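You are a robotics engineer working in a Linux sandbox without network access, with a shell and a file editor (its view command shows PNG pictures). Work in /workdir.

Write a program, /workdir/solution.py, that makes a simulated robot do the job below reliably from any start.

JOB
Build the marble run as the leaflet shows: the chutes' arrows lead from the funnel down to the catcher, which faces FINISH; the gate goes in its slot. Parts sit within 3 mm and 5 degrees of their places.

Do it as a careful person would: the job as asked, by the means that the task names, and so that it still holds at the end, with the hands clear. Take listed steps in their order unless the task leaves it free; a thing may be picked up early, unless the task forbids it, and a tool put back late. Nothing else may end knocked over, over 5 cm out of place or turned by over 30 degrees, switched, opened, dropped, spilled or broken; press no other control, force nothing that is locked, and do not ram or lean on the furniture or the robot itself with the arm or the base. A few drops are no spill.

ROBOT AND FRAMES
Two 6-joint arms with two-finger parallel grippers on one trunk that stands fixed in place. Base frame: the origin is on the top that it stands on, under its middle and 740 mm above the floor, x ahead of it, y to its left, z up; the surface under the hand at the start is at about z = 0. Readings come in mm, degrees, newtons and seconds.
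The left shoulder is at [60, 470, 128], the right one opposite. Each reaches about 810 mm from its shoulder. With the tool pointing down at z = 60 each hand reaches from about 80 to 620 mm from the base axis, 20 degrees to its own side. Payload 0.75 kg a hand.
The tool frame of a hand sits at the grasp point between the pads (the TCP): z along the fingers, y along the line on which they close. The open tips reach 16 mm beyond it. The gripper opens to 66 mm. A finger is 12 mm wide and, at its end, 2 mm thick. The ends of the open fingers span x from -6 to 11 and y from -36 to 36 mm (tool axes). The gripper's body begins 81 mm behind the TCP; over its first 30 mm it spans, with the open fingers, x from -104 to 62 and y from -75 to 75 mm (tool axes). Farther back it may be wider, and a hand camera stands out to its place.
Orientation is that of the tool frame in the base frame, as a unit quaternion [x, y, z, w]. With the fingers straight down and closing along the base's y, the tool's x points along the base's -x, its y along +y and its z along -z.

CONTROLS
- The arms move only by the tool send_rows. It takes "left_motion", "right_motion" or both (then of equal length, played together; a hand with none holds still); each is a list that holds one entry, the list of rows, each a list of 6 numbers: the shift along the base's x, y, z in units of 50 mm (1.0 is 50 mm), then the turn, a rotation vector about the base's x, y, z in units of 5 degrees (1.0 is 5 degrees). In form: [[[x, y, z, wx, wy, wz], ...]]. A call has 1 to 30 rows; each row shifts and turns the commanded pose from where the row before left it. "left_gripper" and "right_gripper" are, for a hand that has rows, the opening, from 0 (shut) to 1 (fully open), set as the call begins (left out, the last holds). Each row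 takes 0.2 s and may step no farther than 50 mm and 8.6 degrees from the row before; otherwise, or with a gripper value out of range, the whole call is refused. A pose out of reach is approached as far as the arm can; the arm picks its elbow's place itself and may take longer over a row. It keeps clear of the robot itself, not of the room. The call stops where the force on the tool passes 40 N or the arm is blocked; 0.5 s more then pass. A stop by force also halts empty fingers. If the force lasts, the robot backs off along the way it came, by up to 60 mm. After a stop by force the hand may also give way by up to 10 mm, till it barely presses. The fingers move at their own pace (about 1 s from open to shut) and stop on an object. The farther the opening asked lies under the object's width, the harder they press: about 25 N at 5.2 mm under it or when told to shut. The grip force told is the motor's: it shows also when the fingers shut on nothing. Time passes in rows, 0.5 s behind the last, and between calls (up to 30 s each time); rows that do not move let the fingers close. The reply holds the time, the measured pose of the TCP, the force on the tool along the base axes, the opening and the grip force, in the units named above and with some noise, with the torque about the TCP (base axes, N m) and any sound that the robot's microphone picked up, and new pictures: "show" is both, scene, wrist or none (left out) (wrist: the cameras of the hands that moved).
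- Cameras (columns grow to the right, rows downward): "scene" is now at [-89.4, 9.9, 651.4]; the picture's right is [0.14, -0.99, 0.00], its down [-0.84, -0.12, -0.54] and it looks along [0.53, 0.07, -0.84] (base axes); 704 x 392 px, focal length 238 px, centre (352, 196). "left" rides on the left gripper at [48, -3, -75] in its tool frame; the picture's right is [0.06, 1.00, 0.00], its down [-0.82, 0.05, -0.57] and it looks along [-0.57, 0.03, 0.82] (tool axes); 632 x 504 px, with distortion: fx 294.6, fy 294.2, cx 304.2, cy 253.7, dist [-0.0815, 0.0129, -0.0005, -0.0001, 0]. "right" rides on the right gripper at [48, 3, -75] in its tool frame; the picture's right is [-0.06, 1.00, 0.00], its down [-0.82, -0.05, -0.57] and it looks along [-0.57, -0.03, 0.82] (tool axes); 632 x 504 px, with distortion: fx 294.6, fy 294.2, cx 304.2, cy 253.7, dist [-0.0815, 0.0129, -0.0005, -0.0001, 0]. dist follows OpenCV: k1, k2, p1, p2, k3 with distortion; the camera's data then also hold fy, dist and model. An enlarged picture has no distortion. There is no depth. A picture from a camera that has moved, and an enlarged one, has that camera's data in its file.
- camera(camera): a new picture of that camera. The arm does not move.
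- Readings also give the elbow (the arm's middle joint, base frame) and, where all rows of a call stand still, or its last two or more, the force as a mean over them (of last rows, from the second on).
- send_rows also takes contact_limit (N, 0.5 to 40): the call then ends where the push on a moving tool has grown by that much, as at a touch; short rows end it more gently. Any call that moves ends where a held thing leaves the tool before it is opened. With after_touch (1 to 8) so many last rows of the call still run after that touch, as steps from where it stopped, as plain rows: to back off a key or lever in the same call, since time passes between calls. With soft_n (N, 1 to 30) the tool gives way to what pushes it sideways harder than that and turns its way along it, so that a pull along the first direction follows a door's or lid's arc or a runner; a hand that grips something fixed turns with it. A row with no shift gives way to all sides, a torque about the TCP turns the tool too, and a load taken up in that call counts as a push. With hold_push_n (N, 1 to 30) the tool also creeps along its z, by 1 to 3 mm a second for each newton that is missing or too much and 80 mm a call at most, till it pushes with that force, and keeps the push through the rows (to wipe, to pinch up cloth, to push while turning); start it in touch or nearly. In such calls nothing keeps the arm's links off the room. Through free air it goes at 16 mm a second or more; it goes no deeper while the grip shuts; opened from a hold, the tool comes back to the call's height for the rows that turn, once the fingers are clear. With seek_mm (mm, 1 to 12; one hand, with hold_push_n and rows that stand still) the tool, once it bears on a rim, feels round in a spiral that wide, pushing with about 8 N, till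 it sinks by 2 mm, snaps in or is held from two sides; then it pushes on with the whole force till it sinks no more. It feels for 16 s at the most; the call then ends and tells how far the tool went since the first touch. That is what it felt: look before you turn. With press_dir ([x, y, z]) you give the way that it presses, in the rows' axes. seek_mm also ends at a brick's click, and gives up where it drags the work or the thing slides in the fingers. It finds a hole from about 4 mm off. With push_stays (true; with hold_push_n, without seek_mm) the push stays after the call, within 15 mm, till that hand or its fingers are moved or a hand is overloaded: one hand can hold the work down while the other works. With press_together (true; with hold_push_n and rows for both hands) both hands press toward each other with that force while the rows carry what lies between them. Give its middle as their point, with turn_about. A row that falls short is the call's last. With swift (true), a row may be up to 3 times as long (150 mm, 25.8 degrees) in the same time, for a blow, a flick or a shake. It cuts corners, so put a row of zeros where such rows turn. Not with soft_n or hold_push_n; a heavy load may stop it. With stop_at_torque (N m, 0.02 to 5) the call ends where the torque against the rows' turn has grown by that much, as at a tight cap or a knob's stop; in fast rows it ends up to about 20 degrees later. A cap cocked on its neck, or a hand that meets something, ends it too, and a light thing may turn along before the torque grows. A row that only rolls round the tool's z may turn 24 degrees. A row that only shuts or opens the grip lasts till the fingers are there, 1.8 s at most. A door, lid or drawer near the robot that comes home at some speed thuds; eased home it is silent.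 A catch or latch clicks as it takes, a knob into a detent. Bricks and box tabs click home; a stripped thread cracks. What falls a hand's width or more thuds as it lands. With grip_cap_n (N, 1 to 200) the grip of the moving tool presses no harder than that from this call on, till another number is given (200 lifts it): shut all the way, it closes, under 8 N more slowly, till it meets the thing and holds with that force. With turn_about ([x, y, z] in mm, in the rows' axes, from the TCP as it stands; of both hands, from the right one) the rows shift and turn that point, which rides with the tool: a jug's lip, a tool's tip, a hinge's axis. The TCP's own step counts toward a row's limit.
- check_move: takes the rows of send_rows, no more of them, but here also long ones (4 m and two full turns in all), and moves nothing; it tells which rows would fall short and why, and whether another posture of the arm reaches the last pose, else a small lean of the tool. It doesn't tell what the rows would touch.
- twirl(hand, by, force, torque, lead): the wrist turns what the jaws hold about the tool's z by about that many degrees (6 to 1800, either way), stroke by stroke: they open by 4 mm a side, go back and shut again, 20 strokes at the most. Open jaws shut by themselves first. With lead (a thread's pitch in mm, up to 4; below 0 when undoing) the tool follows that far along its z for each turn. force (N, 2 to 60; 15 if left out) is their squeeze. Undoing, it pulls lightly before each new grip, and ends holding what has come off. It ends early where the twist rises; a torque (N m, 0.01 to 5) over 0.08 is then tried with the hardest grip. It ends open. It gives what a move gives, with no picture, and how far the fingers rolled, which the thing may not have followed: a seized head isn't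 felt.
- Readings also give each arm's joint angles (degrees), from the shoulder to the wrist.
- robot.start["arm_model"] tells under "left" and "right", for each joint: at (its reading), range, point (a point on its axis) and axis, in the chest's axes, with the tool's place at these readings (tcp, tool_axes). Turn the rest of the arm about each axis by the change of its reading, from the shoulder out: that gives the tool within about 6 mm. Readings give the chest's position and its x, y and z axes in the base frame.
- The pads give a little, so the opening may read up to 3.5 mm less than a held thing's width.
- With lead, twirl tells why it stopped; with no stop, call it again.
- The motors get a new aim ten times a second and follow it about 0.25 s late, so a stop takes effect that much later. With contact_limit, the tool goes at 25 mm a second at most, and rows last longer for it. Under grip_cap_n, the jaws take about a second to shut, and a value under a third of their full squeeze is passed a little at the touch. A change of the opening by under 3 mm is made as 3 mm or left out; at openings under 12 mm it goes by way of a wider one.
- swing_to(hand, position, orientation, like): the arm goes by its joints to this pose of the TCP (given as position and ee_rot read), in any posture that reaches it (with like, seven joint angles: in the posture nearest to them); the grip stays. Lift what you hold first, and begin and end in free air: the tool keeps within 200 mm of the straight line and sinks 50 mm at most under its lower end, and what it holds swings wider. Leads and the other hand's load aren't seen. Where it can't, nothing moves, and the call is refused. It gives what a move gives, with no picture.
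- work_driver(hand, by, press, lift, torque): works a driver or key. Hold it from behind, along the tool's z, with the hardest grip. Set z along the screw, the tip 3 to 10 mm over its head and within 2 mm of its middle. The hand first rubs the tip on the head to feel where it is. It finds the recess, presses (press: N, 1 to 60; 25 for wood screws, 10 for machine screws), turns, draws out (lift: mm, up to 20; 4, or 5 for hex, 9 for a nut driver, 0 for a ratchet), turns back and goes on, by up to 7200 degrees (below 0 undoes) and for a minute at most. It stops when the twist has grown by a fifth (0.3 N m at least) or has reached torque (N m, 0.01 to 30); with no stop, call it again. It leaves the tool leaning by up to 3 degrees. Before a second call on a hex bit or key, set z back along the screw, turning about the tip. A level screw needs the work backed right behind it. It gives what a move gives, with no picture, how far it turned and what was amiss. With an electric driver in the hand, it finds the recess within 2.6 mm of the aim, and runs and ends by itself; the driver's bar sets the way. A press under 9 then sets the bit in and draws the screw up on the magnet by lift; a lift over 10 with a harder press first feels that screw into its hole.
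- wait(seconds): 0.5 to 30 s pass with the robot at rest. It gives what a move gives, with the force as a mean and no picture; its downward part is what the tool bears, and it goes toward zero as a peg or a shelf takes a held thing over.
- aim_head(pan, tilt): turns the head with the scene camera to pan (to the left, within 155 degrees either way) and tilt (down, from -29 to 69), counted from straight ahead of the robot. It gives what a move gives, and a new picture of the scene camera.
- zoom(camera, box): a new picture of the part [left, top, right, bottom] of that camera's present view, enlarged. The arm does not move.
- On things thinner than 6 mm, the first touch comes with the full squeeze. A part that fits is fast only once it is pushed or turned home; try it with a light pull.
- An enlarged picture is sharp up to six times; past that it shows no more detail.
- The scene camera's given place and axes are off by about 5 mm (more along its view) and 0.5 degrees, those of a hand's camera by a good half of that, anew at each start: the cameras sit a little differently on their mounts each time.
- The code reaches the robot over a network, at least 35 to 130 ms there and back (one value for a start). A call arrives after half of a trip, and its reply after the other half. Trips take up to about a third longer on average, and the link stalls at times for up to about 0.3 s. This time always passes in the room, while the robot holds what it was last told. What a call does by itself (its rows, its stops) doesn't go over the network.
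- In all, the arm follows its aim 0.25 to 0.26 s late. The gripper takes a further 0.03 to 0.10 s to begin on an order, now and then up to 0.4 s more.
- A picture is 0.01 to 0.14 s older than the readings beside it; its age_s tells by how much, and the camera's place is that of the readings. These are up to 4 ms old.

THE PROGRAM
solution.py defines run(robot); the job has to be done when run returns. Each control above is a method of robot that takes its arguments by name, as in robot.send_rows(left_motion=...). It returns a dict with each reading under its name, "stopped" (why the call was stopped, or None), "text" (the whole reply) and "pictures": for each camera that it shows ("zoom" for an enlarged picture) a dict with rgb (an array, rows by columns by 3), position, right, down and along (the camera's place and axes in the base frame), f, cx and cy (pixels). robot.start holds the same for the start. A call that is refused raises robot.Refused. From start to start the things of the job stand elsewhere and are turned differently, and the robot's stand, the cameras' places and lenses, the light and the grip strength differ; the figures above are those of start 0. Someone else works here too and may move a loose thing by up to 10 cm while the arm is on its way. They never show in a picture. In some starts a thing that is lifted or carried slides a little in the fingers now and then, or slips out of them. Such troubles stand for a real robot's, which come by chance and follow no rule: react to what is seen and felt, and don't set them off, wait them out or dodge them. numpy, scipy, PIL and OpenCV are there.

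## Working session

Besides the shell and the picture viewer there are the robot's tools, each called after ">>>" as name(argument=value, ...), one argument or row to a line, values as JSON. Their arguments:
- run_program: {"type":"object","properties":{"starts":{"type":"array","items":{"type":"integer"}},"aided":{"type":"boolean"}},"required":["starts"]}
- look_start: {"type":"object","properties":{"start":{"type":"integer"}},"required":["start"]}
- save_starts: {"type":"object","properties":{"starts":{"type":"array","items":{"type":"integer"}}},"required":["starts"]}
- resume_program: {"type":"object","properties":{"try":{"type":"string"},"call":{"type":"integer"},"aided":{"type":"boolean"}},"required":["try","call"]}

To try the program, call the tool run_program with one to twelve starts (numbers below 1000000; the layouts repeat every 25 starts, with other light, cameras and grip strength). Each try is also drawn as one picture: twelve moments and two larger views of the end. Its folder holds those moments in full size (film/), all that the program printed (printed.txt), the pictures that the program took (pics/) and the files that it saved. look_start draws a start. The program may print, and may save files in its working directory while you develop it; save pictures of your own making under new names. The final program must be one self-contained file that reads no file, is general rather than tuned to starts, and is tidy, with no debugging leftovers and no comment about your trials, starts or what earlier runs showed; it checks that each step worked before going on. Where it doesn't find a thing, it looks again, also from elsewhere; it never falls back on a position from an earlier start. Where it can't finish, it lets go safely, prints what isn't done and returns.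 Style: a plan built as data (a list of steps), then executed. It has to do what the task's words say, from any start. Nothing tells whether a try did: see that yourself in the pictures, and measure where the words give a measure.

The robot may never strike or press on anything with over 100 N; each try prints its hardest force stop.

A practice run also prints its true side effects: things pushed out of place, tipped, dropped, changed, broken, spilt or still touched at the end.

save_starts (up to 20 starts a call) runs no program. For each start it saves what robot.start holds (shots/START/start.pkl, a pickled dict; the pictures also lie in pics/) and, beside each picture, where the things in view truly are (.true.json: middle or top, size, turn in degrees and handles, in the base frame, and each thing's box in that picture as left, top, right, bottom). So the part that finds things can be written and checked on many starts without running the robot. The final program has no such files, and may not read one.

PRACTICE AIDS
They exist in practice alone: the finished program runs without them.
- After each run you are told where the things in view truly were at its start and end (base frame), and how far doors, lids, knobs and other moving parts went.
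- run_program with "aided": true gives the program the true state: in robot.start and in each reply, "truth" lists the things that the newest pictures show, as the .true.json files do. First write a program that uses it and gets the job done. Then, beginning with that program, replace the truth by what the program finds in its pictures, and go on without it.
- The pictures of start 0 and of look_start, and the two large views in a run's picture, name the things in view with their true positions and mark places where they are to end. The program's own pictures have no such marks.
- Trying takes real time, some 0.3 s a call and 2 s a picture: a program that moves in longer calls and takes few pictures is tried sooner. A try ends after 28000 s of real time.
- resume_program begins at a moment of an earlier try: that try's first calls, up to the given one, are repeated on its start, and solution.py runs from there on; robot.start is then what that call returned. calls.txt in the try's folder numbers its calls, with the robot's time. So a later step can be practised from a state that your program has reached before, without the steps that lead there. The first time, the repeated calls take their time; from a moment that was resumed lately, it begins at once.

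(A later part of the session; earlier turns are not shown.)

```bash
cd /workdir; cat src/e_arm.py src/f_plan.py
```

```text
# ---------------------------------------------------------------- an arm

class Trouble(Exception):
    """Something did not go as planned."""


FRICTION = np.array([0.16, 1.0, 0.47, 0.18, 0.23, 0.18])
SAG = np.array([0.0, 1.0, -0.5, 0.0, 0.1, 0.0])
SAG_PER_REACH = -2.3 / 500
ERROR_SPREAD = np.r_[2, 1, 1, 2.5, 2.5, 2.5, 4, 4, 4, 0.3, 0.3, 0.3, 10, 10, 2, 0.3, 0.3]


class Arm:
    """One arm. Joint angles are those of the readings; tool and camera poses are true ones, in the world.

    The joints are soft and stick, so the aim leads each joint by its sag and its friction, which a Kalman filter
    keeps up to date. The readings are off by joint offsets and by the mounts, which sights of the board give.
    """

    def __init__(self, robot, side):
        self.robot, self.side = robot, side
        self.shoulder = np.array(robot.start["arm_model"][side]["point"][1]) + robot.start["chest position"]
        self.park = np.array([np.sign(self.shoulder[1]) * 60, -30, 100, 0, 100, 0])
        self.read(robot.start)
        self.mount = inv(self.told) @ View(robot.start["pictures"][side]).told
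        self.sights, self.gain, self.picture = [], np.ones(3), None
        self.held = self.grip = self.hold = None
        self.adopt(np.zeros(17), self.mount)
        self.sag, self.friction = SAG.copy(), FRICTION.copy()
        self.doubt = np.diag(np.square(np.r_[np.zeros(6), 0.05, 0.3, 0.3, 0.1, 0.2, 0.1, 0.25 * FRICTION]))
        self.lose_aim(shifted(self.told, 8 * UP))

    def read(self, reply):
        self.told = pose(reply[self.side + "_position"], Rotation.from_quat(reply[self.side + "_ee_rot"]).as_matrix())
        self.q = solve_joints(self.shoulder, self.told)
        if self.q is None:
            mirror = -np.sign(self.shoulder[1])
            self.q = np.delete(reply[self.side + "_joint angles"], 2) * [mirror, 1, 1, mirror, 1, mirror]
        self.gap = reply[self.side + "_finger_gap"]
        self.force = np.array(reply.get(self.side + "_mean force", reply[self.side + "_contact_force"]))

    def lose_aim(self, likeliest_aim):
        self.aim, self.lead = likeliest_aim, np.zeros(6)
        self.doubt[:6], self.doubt[:, :6] = 0, 0
        self.doubt[:6, :6] = np.diag(np.square([3, 3, 6, 1, 1, 0.5]))

    def adopt(self, errors, lens):
        """errors: of the joints (6), the camera's mount (6) and the base (5); lens: the camera in the tool frame."""
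        self.errors, self.lens = errors, lens
        self.base, self.flange = twist(np.r_[errors[12:], 0]), self.mount @ twist(errors[6:12]) @ inv(lens)
        self.from_world, self.from_tool = inv(self.base), inv(self.flange)

    def tool_at(self, q):
        return self.base @ chain(self.shoulder, q + self.errors[:6])[2] @ self.flange

    @property
    def tool(self):
        return self.tool_at(self.q)

    def joints_for(self, T, margin=0.0):
        q = solve_joints(self.shoulder, self.from_world @ T @ self.from_tool)
        if q is None:
            return None
        q -= self.errors[:6]
        return q if (JOINT_LOW + margin < q).all() and (q < JOINT_HIGH - margin).all() else None

    def balls(self, q, gap):
        """The fingers, and the hand's body with the forearm, as balls in the world."""
        elbow, wrist, _ = chain(self.shoulder, q)
        forearm = [(*(wrist + t * (elbow - wrist)), 38) for t in (0.2, 0.4, 0.6)]
        fingers, body = (placed(self.tool_at(q), balls) for balls in hand_balls(round(gap)))
        return fingers, np.vstack([body, forearm])

    def look(self):
        """The view of the hand's camera: that of the last move, if it was asked for there, or else a new one."""
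        if self.picture is None:
            self.send([], show="wrist")
        view = View(self.picture, self.gain)
        view.T = self.tool @ self.lens
        view.blockers = [(make_fingers(round(self.gap + 4 * bool(self.held))), self.tool)]
        return view

    def learn_errors(self, view, believed, fit):
        """Take in one more sight: a thing that stands at the believed pose was fitted in the view."""
        information = np.linalg.inv(np.linalg.inv(fit.information + 1e-4 * np.eye(6)) + np.diag([0.2] * 3 + [0.01] * 3))
        values, vectors = np.linalg.eigh(information)
        sight = self.q, inv(view.T) @ fit.T, inv(believed), (vectors * np.sqrt(values)).T
        self.sights = self.sights[:8] + self.sights[8:][-15:] + [sight]

        def residuals(e):
            base, mount = twist(np.r_[e[12:], 0]), self.mount @ twist(e[6:12])
            return np.concatenate([W @ untwist(back @ base @ chain(self.shoulder, q + e[:6])[2] @ mount @ seen)
                                   for q, seen, back, W in self.sights] + [e / ERROR_SPREAD])

        self.adopt(least_squares(residuals, self.errors, loss="soft_l1", f_scale=2, max_nfev=10).x, self.lens)

    def droop(self, q):
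        reach = np.linalg.norm(chain(np.zeros(3), q)[2][:2, 3])
        return self.sag + SAG_PER_REACH * reach * np.eye(6)[1]

    def learn_friction(self, start, ways):
        """Update the aim, the sag and the friction from where the joints rest that were last sent the given ways."""
        aimed = solve_joints(self.shoulder, self.aim)
        nudged = [solve_joints(self.shoulder, stepped(self.aim, 0.01 * e)) for e in np.eye(6)]
        if any(q is None for q in [aimed, *nudged]):
            return
        surprise = aimed - self.q - self.droop(self.q) - ways * self.friction
        used = (ways != 0) & ((abs(self.q - start) > 0.08) | (ways * surprise > 0.12)) & (abs(surprise) < 4)
        drift = np.sqrt(FRICTION) * min(0.04 + 0.02 * abs(self.q - start).max(), 0.3)
        self.doubt[6:12, 6:12] += np.diag(np.square(drift) + np.square(0.5 * surprise * used))
        H = np.c_[-(np.array(nudged) - aimed).T / 0.01, np.eye(6), np.diag(ways)][used]
        gain = self.doubt @ H.T @ np.linalg.inv(H @ self.doubt @ H.T + 0.06**2 * np.eye(len(H)))
        change = gain @ surprise[used]
        self.doubt -= gain @ H @ self.doubt
        self.aim, self.sag = stepped(self.aim, change[:6]), self.sag + change[6:12]
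        self.friction = np.clip(self.friction + change[12:], 0.3 * FRICTION, 2 * FRICTION)
        aimed = solve_joints(self.shoulder, self.aim)
        if aimed is not None:
            self.lead = aimed - self.q - self.droop(self.q)

    def send(self, aims, rest=1, opening=None, show="none"):
        """Play the aims as rows, and then so many rows of rest."""
        rows = []
        for aim in aims:
            d = difference(aim, self.aim)
            n = int(max(np.linalg.norm(d[:3]) / 49, np.linalg.norm(d[3:]) / 8.4)) + 1
            rows += [(d / n / [50, 50, 50, 5, 5, 5]).tolist()] * n
            self.aim = aim
        rows += [[0.0] * 6] * rest
        options = {} if opening is None else {self.side + "_gripper": float(np.clip(opening / 66, 0, 1))}
        while rows:
            options[self.side + "_motion"], rows = [rows[:30]], rows[30:]
            try:
                reply = self.robot.send_rows(show="none" if rows else show, **options)
                self.read(reply)
                self.picture = reply["pictures"].get(self.side)
                why = reply["stopped"] or next((key for key in reply if "out of reach" in key), None)
            except self.robot.Refused as refusal:
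                why = str(refusal)
            if why:
                self.lose_aim(shifted(self.told, 4 * UP))
                raise Trouble(f"the {self.side} arm was stopped: {why}")

    def follow(self, path, pace=44.0, free=True, **options):
        """Go through the joint waypoints, at most pace mm a row, and ease into the last."""
        start, here, ways, lead, aims = self.q, self.q, np.zeros(6), self.lead, []
        for k, goal in enumerate(path):
            length = max(abs(goal - here) @ [8, 8, 7, 0, 0, 0] / 1.4, abs(goal - here).max() * 5, 1e-3)
            marks = list(np.linspace(0, 1, int(length / pace) + 2)[1:])
            if k == len(path) - 1:
                marks[-1:-1] = [1 - left / length for left in (14, 4, 1) if 1.5 * left < length * marks[0]]
            moving = abs(goal - here) > 0.03
            ways = np.where(moving, np.sign(goal - here), ways)
            lead = np.where(moving, ways * self.friction, lead)
            for t in marks:
                q = here + t * (goal - here)
                aims.append(chain(self.shoulder, q + self.droop(q) + lead)[2])
            here = goal
        self.lead = lead
        self.send(aims, **options)
        if free:
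            self.learn_friction(start, ways)

    def reach(self, *poses, **options):
        """Go through tool poses that lie close together."""
        path = [self.joints_for(T) for T in poses]
        if any(q is None for q in path) or abs(np.diff([self.q] + path, axis=0)).max() > 60:
            raise Trouble(f"the {self.side} hand cannot get there")
        self.follow(path, **options)

    def rise(self, height, **options):
        """Go straight up, as far as the arm can."""
        for share in (1, 0.7, 0.4):
            if self.joints_for(shifted(self.tool, share * height * UP)) is not None:
                return self.reach(shifted(self.tool, share * height * UP), pace=14, **options)

    def relax(self, **options):
        """Stop pressing on whatever the hand touches."""
        self.lead = np.zeros(6)
        self.send([chain(self.shoulder, self.q + self.droop(self.q))[2]], **options)

    def set_fingers(self, opening, **options):
        self.send([], rest=3, opening=opening, **options)
        if opening > 0 and abs(self.gap - opening) > 3:
            self.send([], rest=5, opening=opening, **options)

    def holds(self):
        return self.held is not None and self.gap > max(self.grip.width - 12, 8)

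# ---------------------------------------------------------------- choosing grips and paths

HOVER = 48.0


@dataclass
class Stance:
    """How a hand stands at a part: the part's pose as the grip counts it, and the joint angles there and above."""
    T: np.ndarray
    q: np.ndarray
    hover: np.ndarray
    cost: float


@dataclass
class Move:
    """One pick and place; it is final where it ends in the marble run rather than on the top."""
    part: Part
    arm: Arm
    grip: Grip
    take: Stance
    put: Stance
    final: bool
    cost: float


def short_of(value, wanted, unit):
    return (max(wanted - value, 0) / unit) ** 2


def awkwardness(q):
    return (short_of(q[2], 50, 20) + short_of(q[4], 35, 12) + short_of(-q[4], -110, 8) + (q[3] / 70) ** 2
            + short_of(-abs(q[5]), -135, 20) + (q[5] / 250) ** 2)


class Planner:
    def __init__(self, bench, arms):
        self.bench, self.arms, self.failures = bench, arms, []

    def crowding(self, arm, q, opening, obstacles):
        fingers, body = arm.balls(q, opening)
        floor = np.where(self.bench.over_board(fingers[:, :3]), PLATE, 0)
        near = fingers[fingers[:, 2] - floor > 8]
        tips = obstacles.clearance(near if floor.any() and len(near) < len(fingers) else fingers, 12)
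        bulk = min(obstacles.clearance(body, 25), 2 * (body[:, 2] - body[:, 3]).min())
        if (fingers[:, 2] - floor).min() < 0.5 or tips < 1 or bulk < 3:
            return np.inf
        clutter = self.bench.clutter.clearance(np.vstack([fingers, body]), 8)
        return short_of(tips, 12, 4) + short_of(bulk, 25, 8) + short_of(clutter, 8, 5)

    def stance(self, arm, kind, T, grip, obstacles, limit=np.inf):
        """The best way for an arm to take that grip on a part at pose T, if there is one that costs under limit."""
        reachable = []
        for twin in kind.twins:
            tool = T @ twin @ grip.T
            q = arm.joints_for(tool, 3) if tool[2, 2] < -0.3 and abs(tool[2, 1]) < 0.3 else None
            hover = None if q is None else arm.joints_for(shifted(tool, HOVER * UP), 1)
            if hover is not None and abs(hover - q).max() < 35:
                failed = sum(who is arm and np.linalg.norm(difference(tool, where)) < 25 for who, where in self.failures)
                cost = (awkwardness(q) + awkwardness(hover)) / 2 + 40 * tool[2, 1] ** 2 + 4 * failed
                reachable.append(Stance(T @ twin, q, hover, cost))
        best = None
        for stance in sorted(reachable, key=lambda s: s.cost):
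            if stance.cost < limit:
                stance.cost += self.crowding(arm, stance.q, grip.opening, obstacles)
                if stance.cost < limit:
                    best, limit = stance, stance.cost
        return best

    def stances(self, kind, T, obstacles):
        found = {(arm, grip): self.stance(arm, kind, T, grip, obstacles) for arm in self.arms for grip in kind.grips}
        return {key: stance for key, stance in found.items() if stance}

    def cheapest(self, kind, T, obstacles, partners, limit):
        """Of the arms and grips that serve at the other end, the one best at pose T too: (cost, arm, grip, stance)."""
        best = None
        for (arm, grip), other in sorted(partners.items(), key=lambda item: item[1].cost + item[0][1].oddness):
            sunk = other.cost + grip.oddness
            stance = self.stance(arm, kind, T, grip, obstacles, limit - sunk) if sunk < limit else None
            if stance:
                limit = sunk + stance.cost
                best = limit, arm, grip, stance
        return best

    def free_places(self, kind, rest, obstacles, count):
        """Poses in which a part can be set down on a clear patch of the top, with what their tightness costs."""
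        rng, bench, yaws = np.random.default_rng(len(self.failures)), self.bench, np.arange(0, 360, 15)
        T0 = kind.lying(rest, 0, np.zeros(3))
        for _ in range(20 * count):
            place = rng.uniform(40, 560), np.clip(rng.normal(0, 170), -340, 340), 0
            T = pose(place, rot("z", rng.choice(yaws))) @ T0
            balls = placed(T, kind.balls)
            gap = min(obstacles.clearance(balls, 35), bench.clutter.clearance(balls, 35))
            if gap > 12 and not bench.over_board(balls[:, :3], 12).any() and bench.on_top(balls[:, :3]).all():
                yield T, short_of(gap, 35, 15)
                count -= 1
                if not count:
                    return

    def by_way_of_the_top(self, part, takes, puts, obstacles, limit):
        """The first of two moves, which sets the part down for the other hand or for another grip."""
        kind, best = part.kind, None
        for T, cost in self.free_places(kind, kind.rests[0], obstacles, 260):
            second = self.cheapest(kind, T, obstacles, puts, limit - cost)
            first = second and self.cheapest(kind, T, obstacles, takes, limit - cost - second[0])
            if first:
                limit, (_, arm, grip, stance) = cost + first[0] + second[0], first
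                best = Move(part, arm, grip, takes[arm, grip], stance, False, limit + 7)
        return best

    def aside(self, part, takes=None):
        """A move that leaves a part nearer to its usual way up, or else just elsewhere."""
        kind, obstacles = part.kind, self.bench.obstacles(without=part)
        takes = takes or self.stances(kind, part.T, obstacles)
        for rest in kind.rests:
            options = [(found[0] + cost, *found[1:]) for T, cost in self.free_places(kind, rest, obstacles, 60)
                       if (found := self.cheapest(kind, T, obstacles, takes, np.inf))]
            if options:
                cost, arm, grip, stance = min(options, key=lambda option: option[0])
                return Move(part, arm, grip, takes[arm, grip], stance, False, cost + 30)
        return None

    def move(self, part, goal):
        """The next move that brings a part towards its goal, or None."""
        obstacles = self.bench.obstacles(without=part)
        takes, puts = (self.stances(part.kind, T, obstacles) for T in (part.T, goal))
        puts = {(arm, grip): stance for (arm, grip), stance in puts.items() if grip.firm}
        if not takes or not puts:
            return None
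        moves = [Move(part, arm, grip, take, puts[arm, grip], True, take.cost + puts[arm, grip].cost + grip.oddness)
                 for (arm, grip), take in takes.items() if (arm, grip) in puts]
        best = min(moves, key=lambda move: move.cost, default=None)
        limit = best.cost - 7 if best else np.inf
        if limit > min(s.cost for s in takes.values()) + min(s.cost for s in puts.values()):
            best = self.by_way_of_the_top(part, takes, puts, obstacles, limit) or best
        return best or self.aside(part, takes)

    def gap_at(self, arm, q, obstacles):
        """The room around an arm, allowing for what it holds to slide down, and for a loose part to be anywhere."""
        balls = np.vstack(arm.balls(q, arm.gap))
        load = placed(arm.tool_at(q) @ arm.hold, arm.held.kind.balls) if arm.held else balls[:0]
        floor = min((balls[:, 2] - balls[:, 3]).min(), load[:, 2].min(initial=np.inf)) - 25
        return min(obstacles.clearance(np.vstack([balls, load, load - [0, 0, 18, 0]]), 30), floor)

    def raised(self, arm, q):
        """Joint angles higher and higher above q, drawn in where the arm is too short, and the tucked posture."""
        T, steps = arm.tool_at(q), [[]]
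        inward = (arm.shoulder - T[:3, 3]) * [1, 1, 0] / np.linalg.norm((arm.shoulder - T[:3, 3])[:2])
        for rise in (30, 70, 120, 180):
            for pull in (0, 0.3, 0.7, 1.2, -0.3, -0.7):
                up = arm.joints_for(shifted(T, rise * (UP + pull * inward)), 1)
                if up is not None and abs(up - q).max() < 60:
                    steps.append([up])
                    break
        return steps + [steps[-1] + [np.r_[q[0], arm.park[1:5], q[5]]]]

    def path(self, arm, goal):
        """Joint waypoints to the goal that keep clear of everything, no higher than need be."""
        obstacles = self.bench.obstacles(without=arm.held)
        ends = [self.gap_at(arm, q, obstacles) for q in (arm.q, goal)]
        pairs = itertools.product(enumerate(self.raised(arm, arm.q)), enumerate(self.raised(arm, goal)))
        best, widest = None, -np.inf
        for (_, leaving), (_, coming) in sorted(pairs, key=lambda pair: pair[0][0] + pair[1][0]):
            path, least = [arm.q, *leaving, *coming[::-1], goal], np.inf
            for a, b in zip(path, path[1:]):
                for q in np.linspace(a, b, int(abs(b - a) @ [8, 8, 7, 3, 3, 1.5] / 22) + 2)[1:]:
                    if least > widest:
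                        wanted = min(24, *[gap - 2 + 0.25 * np.linalg.norm((arm.tool_at(q) - arm.tool_at(end))[:2, 3])
                                           for gap, end in zip(ends, (arm.q, goal))])
                        least = min(least, self.gap_at(arm, q, obstacles) - wanted)
            if least >= 0:
                return path[1:]
            if least > widest:
                best, widest = path[1:], least
        if widest < -16:
            raise Trouble("no clear path")
        return best

    def viewpoints(self, arm, target, count):
        """Up to count postures from which the hand's camera sees the target from a short way off."""
        rng, obstacles, found = np.random.default_rng(0), self.bench.obstacles(), []
        for _ in range(16 * count if np.linalg.norm(target - arm.shoulder) < 750 else 0):
            R = (rot("z", heading(target - arm.shoulder)) @ rot("x", rng.uniform(-22, 22))
                 @ pointing(target, 0, rng.uniform(-10, 40))[:3, :3] @ rot("z", rng.uniform(-140, 140)))
            eye = target - R @ [-0.4, 0, 0.92] * rng.uniform(200, 280)
            q = arm.joints_for(pose(eye - R @ arm.lens[:3, 3], R), 8)
            if (q is not None and q[2] > 40 and arm.tool_at(q)[2, 3] > 130 and len(found) < count
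                    and not obstacles.hides(target[None], eye, 0)[0] and self.gap_at(arm, q, obstacles) >= 30):
                found.append(q)
        return sorted(found, key=awkwardness)

    def varied_viewpoints(self, arm, target, count):
        """Viewpoints that are as unlike each other as may be."""
        found = self.viewpoints(arm, target, 150)
        chosen = found[:1]
        while len(chosen) < min(count, len(found)):
            chosen.append(max(found, key=lambda q: min(np.linalg.norm((q - c) * [2, 1, 1, 1, 1, 0.5]) for c in chosen)))
        return chosen[:1] + sorted(chosen[1:], key=lambda q: q[5])
```

```bash
cd /workdir; cat src/g_build.py; cat devlog.py
```

```text
# ---------------------------------------------------------------- the job

@dataclass(frozen=True)
class Step:
    """A part, its storey, and its socket or the sockets that it runs from and to.

    In mm: rise is its height over the storey's floor and entry how deep it goes in; it has to be within play of
    its place before it is lowered, and to end no more than slack above it.
    """
    kind: str
    storey: int
    sockets: str
    rise: float = 0.0
    entry: float = SPIGOT
    play: float = 0.8
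    slack: float = 1.7

    def goal(self):
        """The part's pose in the board's frame. What stands on one socket faces FINISH, at the board's -x edge."""
        ends = np.array([SOCKETS[name] for name in self.sockets])
        yaw = heading(ends[-1] - ends[0]) if len(ends) > 1 else 180
        return pose((*ends.mean(0), SOCKET_TOP - SPIGOT + STOREY * self.storey + self.rise), rot("z", yaw))

    def __str__(self):
        return f"{self.kind} on {' to '.join(self.sockets)}, storey {self.storey}"


# Socket A is the one by FINISH, B the one beside it, and C the far one.
PLAN = [
    Step("catcher", 0, "A"), Step("column", 0, "B"), Step("column", 0, "C"),
    Step("blue chute", 1, "CA"), Step("column", 1, "B"),
    Step("red chute", 2, "BC"), Step("column", 2, "A"),
    Step("purple chute", 3, "AB"), Step("column", 3, "C"),
    Step("green chute", 4, "CA"),
    Step("gate", 4, "CA", rise=SLOT_FLOOR, entry=13.0, play=0.5, slack=3.0), Step("funnel", 5, "C"),
]


def supports(step):
    """The steps whose parts this step's part stands on."""
    earlier = [other for other in PLAN[:PLAN.index(step)] if not other.rise]
    return {[other for other in earlier if socket in other.sockets][-1] for socket in step.sockets if step.storey}


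class Builder:
    def __init__(self, robot):
        self.robot, self.bench = robot, Bench(make_kinds())
        self.arms = [Arm(robot, side) for side in ("left", "right")]
        self.planner, self.done = Planner(self.bench, self.arms), {}

    def pending(self):
        return [step for step in PLAN if step not in self.done]

    # ---- getting about

    def travel(self, arm, goal, **options):
        """Take an arm to a posture, with the other arm out of its way."""
        for other in self.arms:
            if other is not arm and other.q[0] * other.park[0] < -200:
                other.follow(self.planner.path(other, other.park * [0, 1, 1, 1, 1, 1]))
        arm.follow(self.planner.path(arm, goal), **options)

    def park(self):
        """Swing both arms out of the scene camera's view."""
        for arm in self.arms:
            if abs(arm.q - arm.park).max() > 4 and self.bench.board is None:
                arm.follow([np.r_[arm.q[0], arm.park[1:5], arm.q[5]], arm.park])
            elif abs(arm.q - arm.park).max() > 4:
                arm.follow(self.planner.path(arm, arm.park))

    # ---- taking stock

    def scene(self, pan, tilt):
        """A sharp picture of the whole view of the scene camera, put together from enlarged tiles."""
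        height, width = self.robot.aim_head(pan=pan, tilt=tilt)["pictures"]["scene"]["rgb"].shape[:2]
        w, h = width // 4, height // 4
        tiles = [[self.robot.zoom(camera="scene", box=[i * w, j * h, (i + 1) * w, (j + 1) * h])["pictures"]["zoom"]
                  for i in range(4)] for j in range(4)]
        view = View({**tiles[0][0], "rgb": np.vstack([np.hstack([tile["rgb"] for tile in row]) for row in tiles])})
        view.balance()
        return view

    def missing(self):
        """How many parts of each kind are neither built in nor known to lie somewhere."""
        names = [step.kind for step in self.pending()]
        counts = {name: names.count(name) - len(self.bench.loose(name)) for name in self.bench.kinds}
        return {name: count for name, count in counts.items() if count > 0}

    def find_missing(self, view, doubted=()):
        for name, count in self.missing().items():
            places = [self.bench.board @ step.goal() for step in self.pending()
                      if step.kind == name and self.done and supports(step) <= set(self.done)]
            self.bench.find(view, self.bench.kinds[name], count, places, doubted)

    def check_built(self, view):
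        """Strike out the steps whose parts are seen to be gone."""
        for step in reversed(PLAN):
            part = self.done.get(step)
            if part and not any(step in supports(other) for other in self.done):
                fit = sight(view, part.kind, [(part.T, (2, 2, 2, 1, 1, 2))], self.bench.others(part))
                if fit.count > 40 and fit.match < 0.35:
                    self.bench.parts.remove(self.done.pop(step))

    def survey(self):
        """Take stock anew with the scene camera. Parts that it cannot see are taken to be where they last were."""
        bench = self.bench
        self.park()
        for pan, tilt in ((0, 60), (-15, 52), (15, 66)):
            bench.view = self.scene(pan, tilt)
            if bench.find_board(bench.view):
                break
        else:
            raise Trouble("the board is not to be seen")
        if bench.leaflet is None:
            bench.find_surroundings(bench.view)
        before, bench.parts = bench.loose(), list(self.done.values())
        self.check_built(bench.view)
        self.find_missing(bench.view, bench.vacated)
        for part in before:
            if part.kind.name in self.missing() and part.apart_from(bench.parts):
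                bench.parts.append(part)
        bench.find_clutter(bench.view)

    def look_about(self):
        """Search with the hands' cameras, where a part was last and where the scene camera does not see."""
        bench = self.bench
        lost = [part.middle for part in bench.vacated if part.kind.name in self.missing()][-1:]
        places = bench.unseen_places()
        places = places[np.argsort(np.linalg.norm(places - (lost or [bench.board[:3, 3]])[0], axis=1))]
        places, looks = np.vstack([*[(*p[:2], PLATE + 12) for p in lost], places]), 0
        while self.missing() and len(places) and looks < 20:
            target, places = places[0], places[1:]
            options = [(arm, q) for arm in self.arms for q in self.planner.viewpoints(arm, target, 6)[:1]]
            if options:
                arm, q = min(options, key=lambda option: awkwardness(option[1]))
                self.travel(arm, q, opening=66, show="wrist")
                view, looks = arm.look(), looks + 1
                self.find_missing(view)
                central = np.linalg.norm(view.pixels(places) - view.centre, axis=1) < 0.7 * view.f[0]
                places = places[~(central & view.sees(places, bench.fixtures() + bench.others()))]

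    def calibrate(self, arm):
        """Learn, from sights of the board and of the fingers, where the hand truly is for given readings."""
        bench, spread = self.bench, np.array([22, 22, 8, 3, 3, 3])
        for q in self.planner.varied_viewpoints(arm, bench.board[:3, 3] + (PLATE + 1) * UP, 7):
            self.travel(arm, q, opening=66, show="wrist")
            view = arm.look()
            if not arm.sights:
                view.balance()
                arm.gain = view.gain
            fit = Fit(bench.board)
            for shrink in (1, 0.5, 0.25):
                if fit.match < 0.8:
                    closer = locate(view, bench.board_shape, fit.T, shrink * spread / (1 + len(arm.sights)), bench.others())
                    fit = max(fit, closer, key=lambda f: f.match)
            if fit.match > 0.6:
                arm.learn_errors(view, bench.board, fit)
        if len(arm.sights) < 4:
            raise Trouble(f"the {arm.side} camera does not find the board")
        for opening, spread in ((66, 3), (36, 1.5)):
            if opening < 66:
                arm.set_fingers(opening, show="wrist")
            view = arm.look()
            view.blockers = []
            fit = locate(view, make_fingers(round(arm.gap, 1)), arm.tool, spread * np.array([1, 1, 1, 0.1, 0.1, 0.1]))
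            if fit.match > 0.6:
                arm.adopt(arm.errors, inv(fit.T) @ view.T)

    # ---- close looks

    def sight_loose(self, view, part, T, first):
        """The pose of a loose part near T, or None. A first sight also settles which way a chute's arrow points."""
        spreads = [loosely(T, 5, 1.5, 0.5, 3), loosely(T, 8, 4, 4, 8)] if first else [loosely(T, 1.5, 1.5, 0.5, 1.5)]
        ways = [T, T @ pose(R=rot("z", 180))] if first and "chute" in part.kind.name else [T]
        fit = max((sight(view, part.kind, [(way, spread) for spread in spreads], self.bench.others(part)) for way in ways),
                  key=lambda fit: fit.match)
        return fit.T if fit.match > 0.55 else None

    def sight_held(self, arm, view):
        """See how the part sits in the fingers now."""
        if not arm.holds():
            raise Trouble(f"the {arm.held.kind.name} is not in the fingers")
        square, last = arm.tool @ arm.grip.squared(arm.hold), arm.tool @ arm.hold
        R = np.square(arm.hold[:3, :3].T)
        guesses = [(T, np.sqrt(np.r_[R @ np.square(shift), R @ np.square(turn)])) for T, shift, turn in (
            (square, (1, 0.4, 1), (0.5, 1.5, 0.5)), (last, (2, 1, 2), (3, 3, 3)),
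            (shifted(square, -8 * UP), (6, 1, 6), (3, 8, 3)), (shifted(last, -12 * UP), (9, 2, 9), (8, 16, 8)))]
        fit = sight(view, arm.held.kind, guesses)
        if fit.match < 0.55:
            raise Trouble(f"the {arm.held.kind.name} sits askew in the fingers")
        arm.hold = inv(arm.tool) @ fit.T
        return fit.T

    def sight_place(self, view, move, step, T):
        """The place for a move's part, which is now at pose T, as the view shows the marble run."""
        bench, part = self.bench, move.part
        blockers = [(part.kind.shape, T)] + [(other.kind.shape, other.T) for other in bench.loose() if other is not part]
        for spread in (1, 3):
            fit = locate(view, bench.structure(), bench.board, spread * np.array([1.5, 1.5, 1.5, 0.3, 0.3, 0.3]), blockers)
            if fit.match > 0.6 and fit.count > 40:
                below = [self.done[other] for other in supports(step)]
                if below:
                    fit = refine(view, bench.structure(below), fit.T, fit.T, np.array([0.5, 0.5, 0.3, 0.1, 0.1, 0.2]),
                                 bench.others(part, *below) + blockers[:1], reaches=(2, 2))
                return fit.T @ inv(bench.board) @ move.put.T
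        raise Trouble("the marble run is not as it was")

    # ---- handling

    def take(self, move):
        """Pick a part up; tells False where it lies otherwise than the move was planned for."""
        arm, part, grip, T = move.arm, move.part, move.grip, move.take.T
        self.travel(arm, move.take.hover, opening=grip.opening, show="wrist")
        for turn in itertools.count():
            view = arm.look()
            T = self.sight_loose(view, part, T, first=not turn)
            if T is None:
                self.bench.forget(part)
                if turn or not self.bench.find(view, part.kind, 1):
                    raise Trouble(f"the {part.kind.name} is not where it was")
                return False
            part.T = T
            if not turn and np.linalg.norm(difference(T, move.take.T)) > 14:
                return False
            if turn and np.linalg.norm(difference(arm.tool, T @ grip.T)[:3]) < 1.8 + 0.4 * turn or turn == 6:
                break
            heights = (0,) if turn else (HOVER - 12, 0)
            arm.reach(*[shifted(T @ grip.T, height * UP) for height in heights], pace=12, show="wrist")
        arm.set_fingers(0)
        arm.held, arm.grip, arm.hold = part, grip, grip.squared(inv(arm.tool) @ T)
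        arm.rise(HOVER - 6)
        if not arm.holds():
            raise Trouble(f"the {part.kind.name} is not in the fingers")
        return True

    def let_go(self, arm, **options):
        arm.held.T, arm.held = arm.tool @ arm.hold, None
        arm.set_fingers(arm.grip.opening)
        arm.rise(HOVER - 6, **options)

    def set_down(self, arm, stance, look=True):
        self.travel(arm, stance.hover, show="wrist" if look else "none")
        if look:
            self.sight_held(arm, arm.look())
        tool = stance.T @ inv(arm.hold)
        arm.reach(shifted(tool, 14 * UP), pace=12)
        arm.reach(shifted(tool, -4 * UP), pace=5, free=False)
        arm.relax()
        self.let_go(arm)

    def line_up(self, move, step, aside):
        """Bring the held part just over its place, or so far aside of it; returns the tool's pose to seat it."""
        arm, kind = move.arm, move.part.kind
        obstacles = self.bench.obstacles(without=move.part)
        for turn in range(9):
            view = arm.look()
            T = self.sight_held(arm, view)
            place = self.sight_place(view, move, step, T) @ pose((aside, 0, 0))
            tool, miss = place @ inv(arm.hold), moved(T, kind.feet) - moved(place, kind.feet)
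            if np.linalg.norm(miss[:, :2], axis=1).max() < step.play + 0.1 * turn and miss[:, 2].max() < step.entry + 9:
                break
            q = arm.joints_for(tool)
            if q is None or self.planner.crowding(arm, q, arm.gap, obstacles) == np.inf:
                raise Trouble(f"the {kind.name} has slid too far in the fingers")
            heights = (step.entry + 18, step.entry + 5) if miss[:, 2].min() > step.entry + 22 else (step.entry + 4.5,)
            arm.reach(*[shifted(tool, height * UP) for height in heights], pace=10, show="wrist")
        return tool

    def press_home(self, move, step, tool):
        """Lower the held part into its place, harder if it sticks on the way, and tell whether it got there."""
        arm, feet = move.arm, move.part.kind.feet
        for heights in ((step.entry - 3, -5), (-14,)):
            arm.reach(*[shifted(tool, height * UP) for height in heights], pace=4, free=False)
            arm.relax(show="wrist")
            view = arm.look()
            T = self.sight_held(arm, view)
            place = self.sight_place(view, move, step, T)
            miss, tool = moved(T, feet) - moved(place, feet), place @ inv(arm.hold)
            if np.linalg.norm(miss[:, :2], axis=1).max() > 3.5 or miss[:, 2].min() > step.entry - 2:
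                break
            if miss[:, 2].max() < step.slack:
                return True
        arm.reach(shifted(arm.tool, (step.entry + 8) * UP), pace=8, show="wrist")
        return False

    def seat(self, move, step):
        """Put the held part in its place, let go, and see that it stays there."""
        arm, part = move.arm, move.part
        self.travel(arm, move.put.hover, show="wrist")
        if not any(self.press_home(move, step, self.line_up(move, step, aside)) for aside in (0, 1.2, -1.2, 2.4, -2.4)):
            raise Trouble(f"the {step.kind} does not go in")
        self.let_go(arm, show="wrist")
        view = arm.look()
        place = self.sight_place(view, move, step, part.T)
        fit = sight(view, part.kind, [(place, (0.7, 0.7, 1.5, 1, 1, 1)), (place, (3, 3, 4, 5, 5, 5))], self.bench.others(part))
        if fit.match < 0.5:
            self.bench.parts.remove(part)
            raise Trouble(f"the {step.kind} has not stayed in its place")
        off = untwist(inv(place) @ fit.T)
        if np.linalg.norm(off[:2]) < 2.2 and off[2] < step.slack + 0.5 and np.linalg.norm(off[3:]) < 4:
            part.T, part.seated, self.done[step] = move.put.T, True, part
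        else:
            part.T = fit.T

    # ---- carrying the plan out

    def next_move(self, step):
        """The move that best furthers a step: of its part, or else of a part that is in the way."""
        bench = self.bench
        parts = bench.loose(step.kind)
        goals = [bench.board @ other.goal() for other in self.pending() if other.kind == step.kind]

        def strain(part, T):
            shoulder = min((arm.shoulder for arm in self.arms), key=lambda p: np.linalg.norm(p - part.middle))
            return np.linalg.norm((T[:3, 3] - shoulder)[:2]) ** 3

        def total_strain(part):
            rest = [other for other in parts if other is not part]
            return min(sum(map(strain, (part, *order), goals)) for order in itertools.permutations(rest))

        best = None
        for part in sorted(parts, key=lambda part: (not bench.over_board(part.middle, 10), total_strain(part))):
            move = self.planner.move(part, goals[0])
            if move and (best is None or move.cost < best.cost - 5):
                best = move
            if best and (best.cost < 6 or bench.over_board(best.part.middle, 10)):
                break
        near = [other for other in bench.loose() if other not in parts and (bench.over_board(other.middle, 10) or any(
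            np.linalg.norm(other.middle - part.middle) < other.kind.radius + part.kind.radius + 30 for part in parts))]
        for other in near:
            best = best or self.planner.aside(other)
        if best is None:
            raise Trouble(f"there is no {step.kind} within reach")
        return best

    def advance(self, step):
        """Make one move towards a step."""
        move = self.next_move(step)
        stance = move.take
        try:
            if self.take(move):
                stance = move.put
                if move.final:
                    self.seat(move, step)
                else:
                    self.set_down(move.arm, move.put)
        except Trouble:
            self.planner.failures.append((move.arm, stance.T @ move.grip.T))
            raise

    def free_hands(self):
        """Set down what is still held, and draw the hands up from wherever they were stopped."""
        for arm in self.arms:
            if arm.held and not arm.holds():
                arm.held.T = arm.tool @ arm.hold
                self.bench.parts.remove(arm.held)
                self.bench.vacated.append(Part(arm.held.kind, shifted(arm.held.T, 100 * UP)))
                arm.held = None
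            if arm.tool[2, 3] < 260 and abs(arm.q[1:5] - arm.park[1:5]).max() > 4:
                arm.rise(30)
            if arm.held:
                grip = Grip(inv(arm.hold), arm.grip.width)
                move = self.planner.aside(arm.held, {(arm, grip): Stance(arm.tool @ arm.hold, arm.q, arm.q, 0)})
                if move is None:
                    raise Trouble(f"there is no room to set the {arm.held.kind.name} down")
                self.set_down(arm, move.put, look=False)

    def take_stock(self):
        """Get to know where everything is, and where the hands truly are."""
        self.free_hands()
        self.survey()
        for arm in self.arms:
            if len(arm.sights) < 4:
                self.calibrate(arm)
        self.bench.base = pose(np.mean([arm.base[:3, 3] for arm in self.arms], axis=0))
        self.look_about()
        self.bench.vacated = []

    def build(self):
        """Work through the plan, and take stock at the start, after each trouble and at the end."""
        troubles, sure = 0, False
        for _ in range(5 * len(PLAN)):
            try:
                if not sure or not self.pending():
                    self.take_stock()
                    sure = True
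                if not self.pending():
                    return
                self.advance(self.pending()[0])
            except Trouble as trouble:
                print("Trouble:", trouble)
                troubles, sure = troubles + 1, False
                if troubles > 10:
                    return

    def finish(self):
        """Leave the hands empty and clear."""
        for _ in range(3):
            try:
                self.free_hands()
                return self.park()
            except Trouble as trouble:
                print("Trouble:", trouble)


def run(robot):
    builder = Builder(robot)
    builder.build()
    builder.finish()
    for step in builder.pending():
        print("Not done:", step)
    if not builder.pending():
        print("The marble run is built.")


# ======== development logging (not part of the final program)
import pickle as _pk, time as _time, traceback as _tb
np.set_printoptions(precision=1, suppress=True, linewidth=250)
_D = dict(fits=[], looks=[], scenes=[], states=[]); _S = dict(n=0, t=_time.time(), clock=0, pic=0, npic=0, mov=0)
_F = open('log.txt', 'w')
def _p(*a): print(f"[{_S['n']:3d} {_S['clock']:4.0f}s]", *a, file=_F, flush=True)
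class _Robot:
    def __init__(s, r): s._r = r; s.start = r.start; s.Refused = r.Refused
    def __getattr__(s, k):
        f = getattr(s._r, k)
        def g(**kw):
            t = _time.time(); r = f(**kw); _S['n'] += 1; _S['clock'] = r.get('clock', _S['clock']); _S['last'] = r
            _S['pic' if r['pictures'] else 'mov'] += _time.time() - t; _S['npic'] += bool(r['pictures'])
            if k == 'send_rows' and r['pictures']: _D['looks'].append(_S['n'])
            if r.get('stopped') or any('out of reach' in x for x in r): _p('  STOP', r.get('stopped'), [(x, r[x]) for x in r if 'out of reach' in x])
            snd = [l for l in r['text'].split('\n') if 'sound' in l or 'hear' in l or 'microph' in l]
            if snd: _p('  SOUND', snd)
            return r
        return g
def _wrap(cls, name, after=None, before=None):
    f = getattr(cls, name)
    def g(s, *a, **k):
        if before: before(s, *a, **k)
        t = _time.process_time(); r = f(s, *a, **k)
        if after: after(s, r, _time.process_time() - t, *a, **k)
        return r
    setattr(cls, name, g)
_locate = locate
def locate(view, shape, guess, spread, blockers=(), colour=None):
    fit = _locate(view, shape, guess, spread, blockers, colour)
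    if view.dist.any():
        P, D = outline(view, shape, fit.T, blockers)
        _D['fits'].append(dict(n=_S['n'], colour=colour, match=fit.match, count=fit.count, guess=guess, T=fit.T, cam=view.T, uv=(view.pixels(moved(fit.T, P)) - view.centre).astype(np.float32)))
        _p('      fit', colour, f'{fit.match:.2f}', fit.count, untwist(inv(guess) @ fit.T))
    return fit
_sight = sight
def sight(view, kind, guesses, blockers=()):
    fit = _sight(view, kind, guesses, blockers); _S['sight'] = fit
    _p('    LOW sight' if fit.match < 0.7 else '      fit sight', kind.name, f'{fit.match:.2f} n {fit.count}', '' if view.dist.any() else 'scene')
    return fit
def _parts(ps): return ' '.join(f"{p.kind.name.split()[0]}({p.middle[0]:.0f},{p.middle[1]:.0f},{p.middle[2]:.0f}{'' if p.T[2,2]>.95 else ' t%.0f'%angle(p.T[:3,2],UP)})" for p in ps)
def _surv(s, r, t):
    b = s.bench; _p('survey', f'{t:.0f}s', 'board', untwist(b.board)[[0, 1, 5]], 'leaflet', None if b.leaflet is None else untwist(b.leaflet)[[0, 1, 5]], 'wall', round(b.wall), 'done', len(s.done), 'missing', s.missing(), '|', _parts(b.loose()))
    _D['scenes'].append((_S['n'], b.view.T, b.board, b.leaflet, b.top, b.wall, [(p.kind.name, p.T, p.seated) for p in b.parts]))
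_wrap(Builder, 'survey', _surv)
_wrap(Bench, 'find', lambda s, r, t, view, kind, *a: view.dist.any() and _p('  hand search', kind.name, f'{t:.0f}s', _parts(r)))
_wrap(Builder, 'calibrate', lambda s, r, t, arm: _p('calibrated', arm.side, len(arm.sights), arm.errors, 'lens', untwist(inv(arm.mount) @ arm.lens)[:3]))
def _mv(s, m, t, step):
    lean = lambda st: angle(-(st.T @ m.grip.T)[:3, 2], UP)
    _p('MOVE', _parts([m.part]), '->', f'{step.sockets}{step.storey}' if m.final else f'STAGE {untwist(m.put.T)[[0,1]]} t{angle(m.put.T[:3,2],UP):.0f}', m.arm.side, f'cost {m.cost:.1f} ({m.take.cost:.1f},{m.put.cost:.1f}) lean {lean(m.take):.0f},{lean(m.put):.0f} plan {t:.0f}s')
    _D['states'].append(dict(n=_S['n'], done=[PLAN.index(x) for x in s.done], parts=[(p.kind.name, p.T, p.seated) for p in s.bench.parts], board=s.bench.board, base=s.bench.base,
        arms=[{k: copy.deepcopy(v) for k, v in a.__dict__.items() if k not in ('robot', 'picture', 'held', 'grip')} for a in s.arms]))
_wrap(Builder, 'next_move', _mv)
def _hd(arm): return untwist(arm.hold @ arm.grip.T)
_wrap(Builder, 'take', lambda s, r, t, m: _p('   taken gap', m.arm.gap, 'hold', _hd(m.arm)) if r else _p('  REPLAN'))
def _sh(s, r, t, arm, view):
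    d = untwist(inv(_S['hold']) @ arm.hold)
    if np.linalg.norm(d[:3]) > 3 or np.linalg.norm(d[3:]) > 5: _p('  SLID', d, 'gap', arm.gap)
_wrap(Builder, 'sight_held', _sh, lambda s, arm, view: _S.update(hold=arm.hold))
_wrap(Builder, 'sight_place', lambda s, r, t, *a: _S.update(place=r))
def _off(T): return untwist(inv(_S['place']) @ T)
_wrap(Builder, 'line_up', lambda s, r, t, m, step, aside: _p('   lined up', _off(m.arm.tool @ m.arm.hold), 'hold', _hd(m.arm), 'place-belief', difference(_S['place'], m.put.T)[:3]))
_wrap(Arm, 'reach', lambda arm, r, t, *poses, **k: k.get('free') is False and _p('   pressed', difference(arm.tool, poses[-1])[:3], 'F', arm.force))
_wrap(Builder, 'press_home', lambda s, r, t, m, *a: _p('   home' if r else '  NOT HOME', _off(m.arm.tool @ m.arm.hold)))
_wrap(Builder, 'seat', lambda s, r, t, m, step: _p('   seated' if step in s.done else '  NOT SEATED', _off(_S['sight'].T), f"{_S['sight'].match:.2f}"))
_D['joints'] = []
_wrap(Arm, 'learn_friction', None, lambda a, start, ways: _D['joints'].append((a.side, _S['n'], start, a.q, solve_joints(a.shoulder, a.aim), ways, a.droop(a.q), a.friction, a.held is not None)))
def _tr(s, *a): Exception.__init__(s, *a); _p('  TROUBLE', *a)
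Trouble.__init__ = _tr
_run = run
def run(robot):
    try: _run(_Robot(robot))
    except Exception: _tb.print_exc(file=_F); print(_tb.format_exc()[-300:])
    _p('end; real', round(_time.time() - _S['t']), 'cpu', round(_time.process_time()), 'picture calls', _S['npic'], round(_S['pic']), 'other calls', round(_S['mov']))
    _pk.dump(_D, open('log.pkl', 'wb'))
```

```bash
cd /workdir; cat t18.py; cat lib.py; cat show.py; ls shots | head -50; nproc; free -m
```

```text
import sys,time
from lib import *
class R:
    def __init__(s,n): s.start=pickle.load(open(f'shots/{n}/start.pkl','rb'))
def setup(n):
    B=Builder(R(n));b=B.bench;things={}
    for c in ('scene','left','right'):
        for x in json.load(open(f'shots/{n}/pics/000_{c}.true.json'))['things']: things[x['name'],tuple(x['centre'])]=x
    ch=[]
    for (name,c),x in things.items():
        k={'tower column':'column','marble catcher':'catcher','start funnel':'funnel','start gate':'gate'}.get(name)
        if k:
            kind=b.kinds[k];b.parts.append(Part(kind,kind.lying(kind.rests[0],x['yaw']+(90 if k=='gate' and 0 else 0),np.array([c[0],c[1],0.]))))
        if name=='marble chute': ch.append(x)
        if name=='marble run board': b.board=pose((c[0],c[1],0))
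        if name=='marble run leaflet': b.leaflet=pose((c[0]-90,c[1],0),rot('z',x['yaw']+90))
    if b.board is None: b.board=pose((285,-70,0))
    if b.leaflet is None: b.leaflet=pose((b.board[0,3]+190,-70,0))
    ch.sort(key=lambda x:-x['centre'][1]);L=sorted(ch[:2],key=lambda x:x['centre'][0]);Rr=sorted(ch[2:],key=lambda x:x['centre'][0])
    for x,col in zip(L+Rr,('blue','purple','red','green')):
        kind=b.kinds[col+' chute'];b.parts.append(Part(kind,kind.lying(kind.rests[0],x['yaw'],np.array([*x['centre'][:2],0.]))))
    b.wall=b.leaflet[0,3]+200 if b.leaflet is not None else 800
    b.top=ConvexHull([[-150,-750],[b.wall,-750],[b.wall,900],[-150,900]]).equations
    for a in B.arms: a.q=a.park.astype(float)
    return B
def simulate(B,verbose=True):
    out=[];b=B.bench
    for it in range(30):
        if not B.pending(): break
        step=B.pending()[0];t=time.time()
        try:
            m=B.next_move(step);arm=m.arm;arm.gap=m.grip.opening
            for o in B.arms:
                if o is not arm: o.q=o.park.astype(float)
            B.planner.path(arm,m.take.hover);arm.q=m.take.hover;arm.held,arm.hold,arm.gap=m.part,inv(m.grip.T),m.grip.width
            B.planner.path(arm,m.put.hover);arm.q=m.put.hover;arm.held=None
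        except Trouble as e: out.append(f'!!{step.kind}:{e}');break
        m.part.T=m.put.T
        if m.final: m.part.seated=True;B.done[step]=m.part
        out.append(f"{m.part.kind.name[:3]}{arm.side[0].upper()}{'' if m.final else '*'}{m.cost:.0f}"+(f'({time.time()-t:.0f}s)' if time.time()-t>6 else ''))
    return ' '.join(out)
if __name__=='__main__':
    print({k:len(v.grips) for k,v in make_kinds().items()})
    for n in map(int,sys.argv[1:]):
        B=setup(n);print(n,B.missing(),simulate(B),flush=True)
import json,pickle,glob
from PIL import Image
for f in ('a_geom','b_shapes','c_vision','d_bench','e_arm','f_plan','g_build'): exec(open(f'/workdir/src/{f}.py').read())
np.set_printoptions(precision=2,suppress=True,linewidth=200)
def load(path):
    d=json.load(open(path.replace('.png','.json')))
    d['rgb']=np.array(Image.open(path).convert('RGB')); return d
def draw(v,items,k=1,box=None,blockers=(),gamma=1):
    im=cv2.resize((255*(v.rgb/255.)**gamma).astype(np.uint8),None,fx=k,fy=k,interpolation=cv2.INTER_CUBIC).copy()
    for sh,T in items:
        P,D=outline(v,sh,T,blockers)
        if len(P)<1: continue
        uv,n,_=linearised(v,T,P,D);off,m=v.nearest_edges(uv,n,2)
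        for p,g in zip(uv,(abs(off)<1.1)&(m>2)): cv2.circle(im,tuple(int(x) for x in np.round((p+.5)*k-.5)),1,(0,255,255) if g else (255,0,255),-1)
    if box is not None: im=im[max(0,int(box[1]*k)):int(box[3]*k),max(0,int(box[0]*k)):int(box[2]*k)]
    return im
def crop(v,sh,T,size=400,**kw):
    uv=v.pixels(moved(T,sh.corners()));c=(uv.min(0)+uv.max(0))/2;h=(uv.max(0)-uv.min(0)).max()/2*1.1+4;k=size/2/h
    im=draw(v,[(sh,T)],k,**kw);return cv2.getRectSubPix(im,(size,size),tuple(c*k))
def sheet(ims,cols,out='pics/m1.png'):
    h=max(i.shape[0] for i in ims);w=max(i.shape[1] for i in ims);M=np.zeros((h*((len(ims)+cols-1)//cols),w*cols,3),np.uint8)
    for k,i in enumerate(ims): M[k//cols*h:k//cols*h+i.shape[0],k%cols*w:k%cols*w+i.shape[1]]=i
    Image.fromarray(M).save(out)
def toolpose(r,h): return pose(r[h+'_position'],Rotation.from_quat(r[h+'_ee_rot']).as_matrix())
def mosaic(tiles):
    v=View(tiles[0]);v.rgb=np.vstack([np.hstack([t['rgb'] for t in tiles[4*j:4*j+4]]) for j in range(4)]);v.balance();return v
"""show.py RUN n1 n2 ... : wrist pictures of those calls with the fits drawn; env Z=zoom box half size"""
import sys,os,glob,json,pickle,numpy as np,cv2
from PIL import Image
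run=sorted(glob.glob(f'runs/*_start{sys.argv[1]}'))[-1]
D=pickle.load(open(run+'/log.pkl','rb'))
pics=sorted(p for p in glob.glob(run+'/pics/*.png') if ('left' in p or 'right' in p) and not p.split('/')[-1].startswith('000'))
ns=D.get('looks') or sorted({f['n'] for f in D['fits']})
def one(n):
    p=pics[ns.index(n)];j=json.load(open(p.replace('.png','.json')));im=np.array(Image.open(p).convert('RGB'))
    Z=int(os.environ.get('Z',0));k=int(os.environ.get('S',400))/(2*Z) if Z else 0.8
    fs=[f for f in D['fits'] if f['n']==n]
    g=float(os.environ.get('G',.8))
    im=cv2.resize((255*(im/255.)**g).astype(np.uint8),None,fx=k,fy=k,interpolation=cv2.INTER_CUBIC)
    c=np.array([j['cx'],j['cy']])-.5;mid=c
    for f in fs:
        if f['colour'] and len(f['uv']): mid=(f['uv'].min(0)+f['uv'].max(0))/2+c
        if not os.environ.get('RAW'):
            for q in f['uv']+c: cv2.circle(im,tuple(int(x) for x in np.round((q+.5)*k-.5)),1,(255,0,255) if f['colour'] else (0,255,255),-1)
    if Z: im=cv2.getRectSubPix(im,(int(2*Z*k),)*2,tuple(map(float,mid*k)))
    cv2.putText(im,str(n),(5,18),0,.6,(255,255,255),2);return im
ims=[one(int(a)) for a in sys.argv[2:]];cols=min(len(ims),int(os.environ.get('C',3)))
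h,w=ims[0].shape[:2];M=np.zeros((h*((len(ims)+cols-1)//cols),w*cols,3),np.uint8)
for k,i in enumerate(ims): M[k//cols*h:k//cols*h+i.shape[0],k%cols*w:k%cols*w+i.shape[1]]=i
Image.fromarray(M).save('pics/m1.png')
0
1
10
11
12
13
14
15
16
17
18
19
2
20
21
22
23
24
3
4
5
6
7
8
9
2
               total        used        free      shared  buff/cache   available
Mem:            3984         348        3409          13         449        3635
Swap:              0           0           0
```

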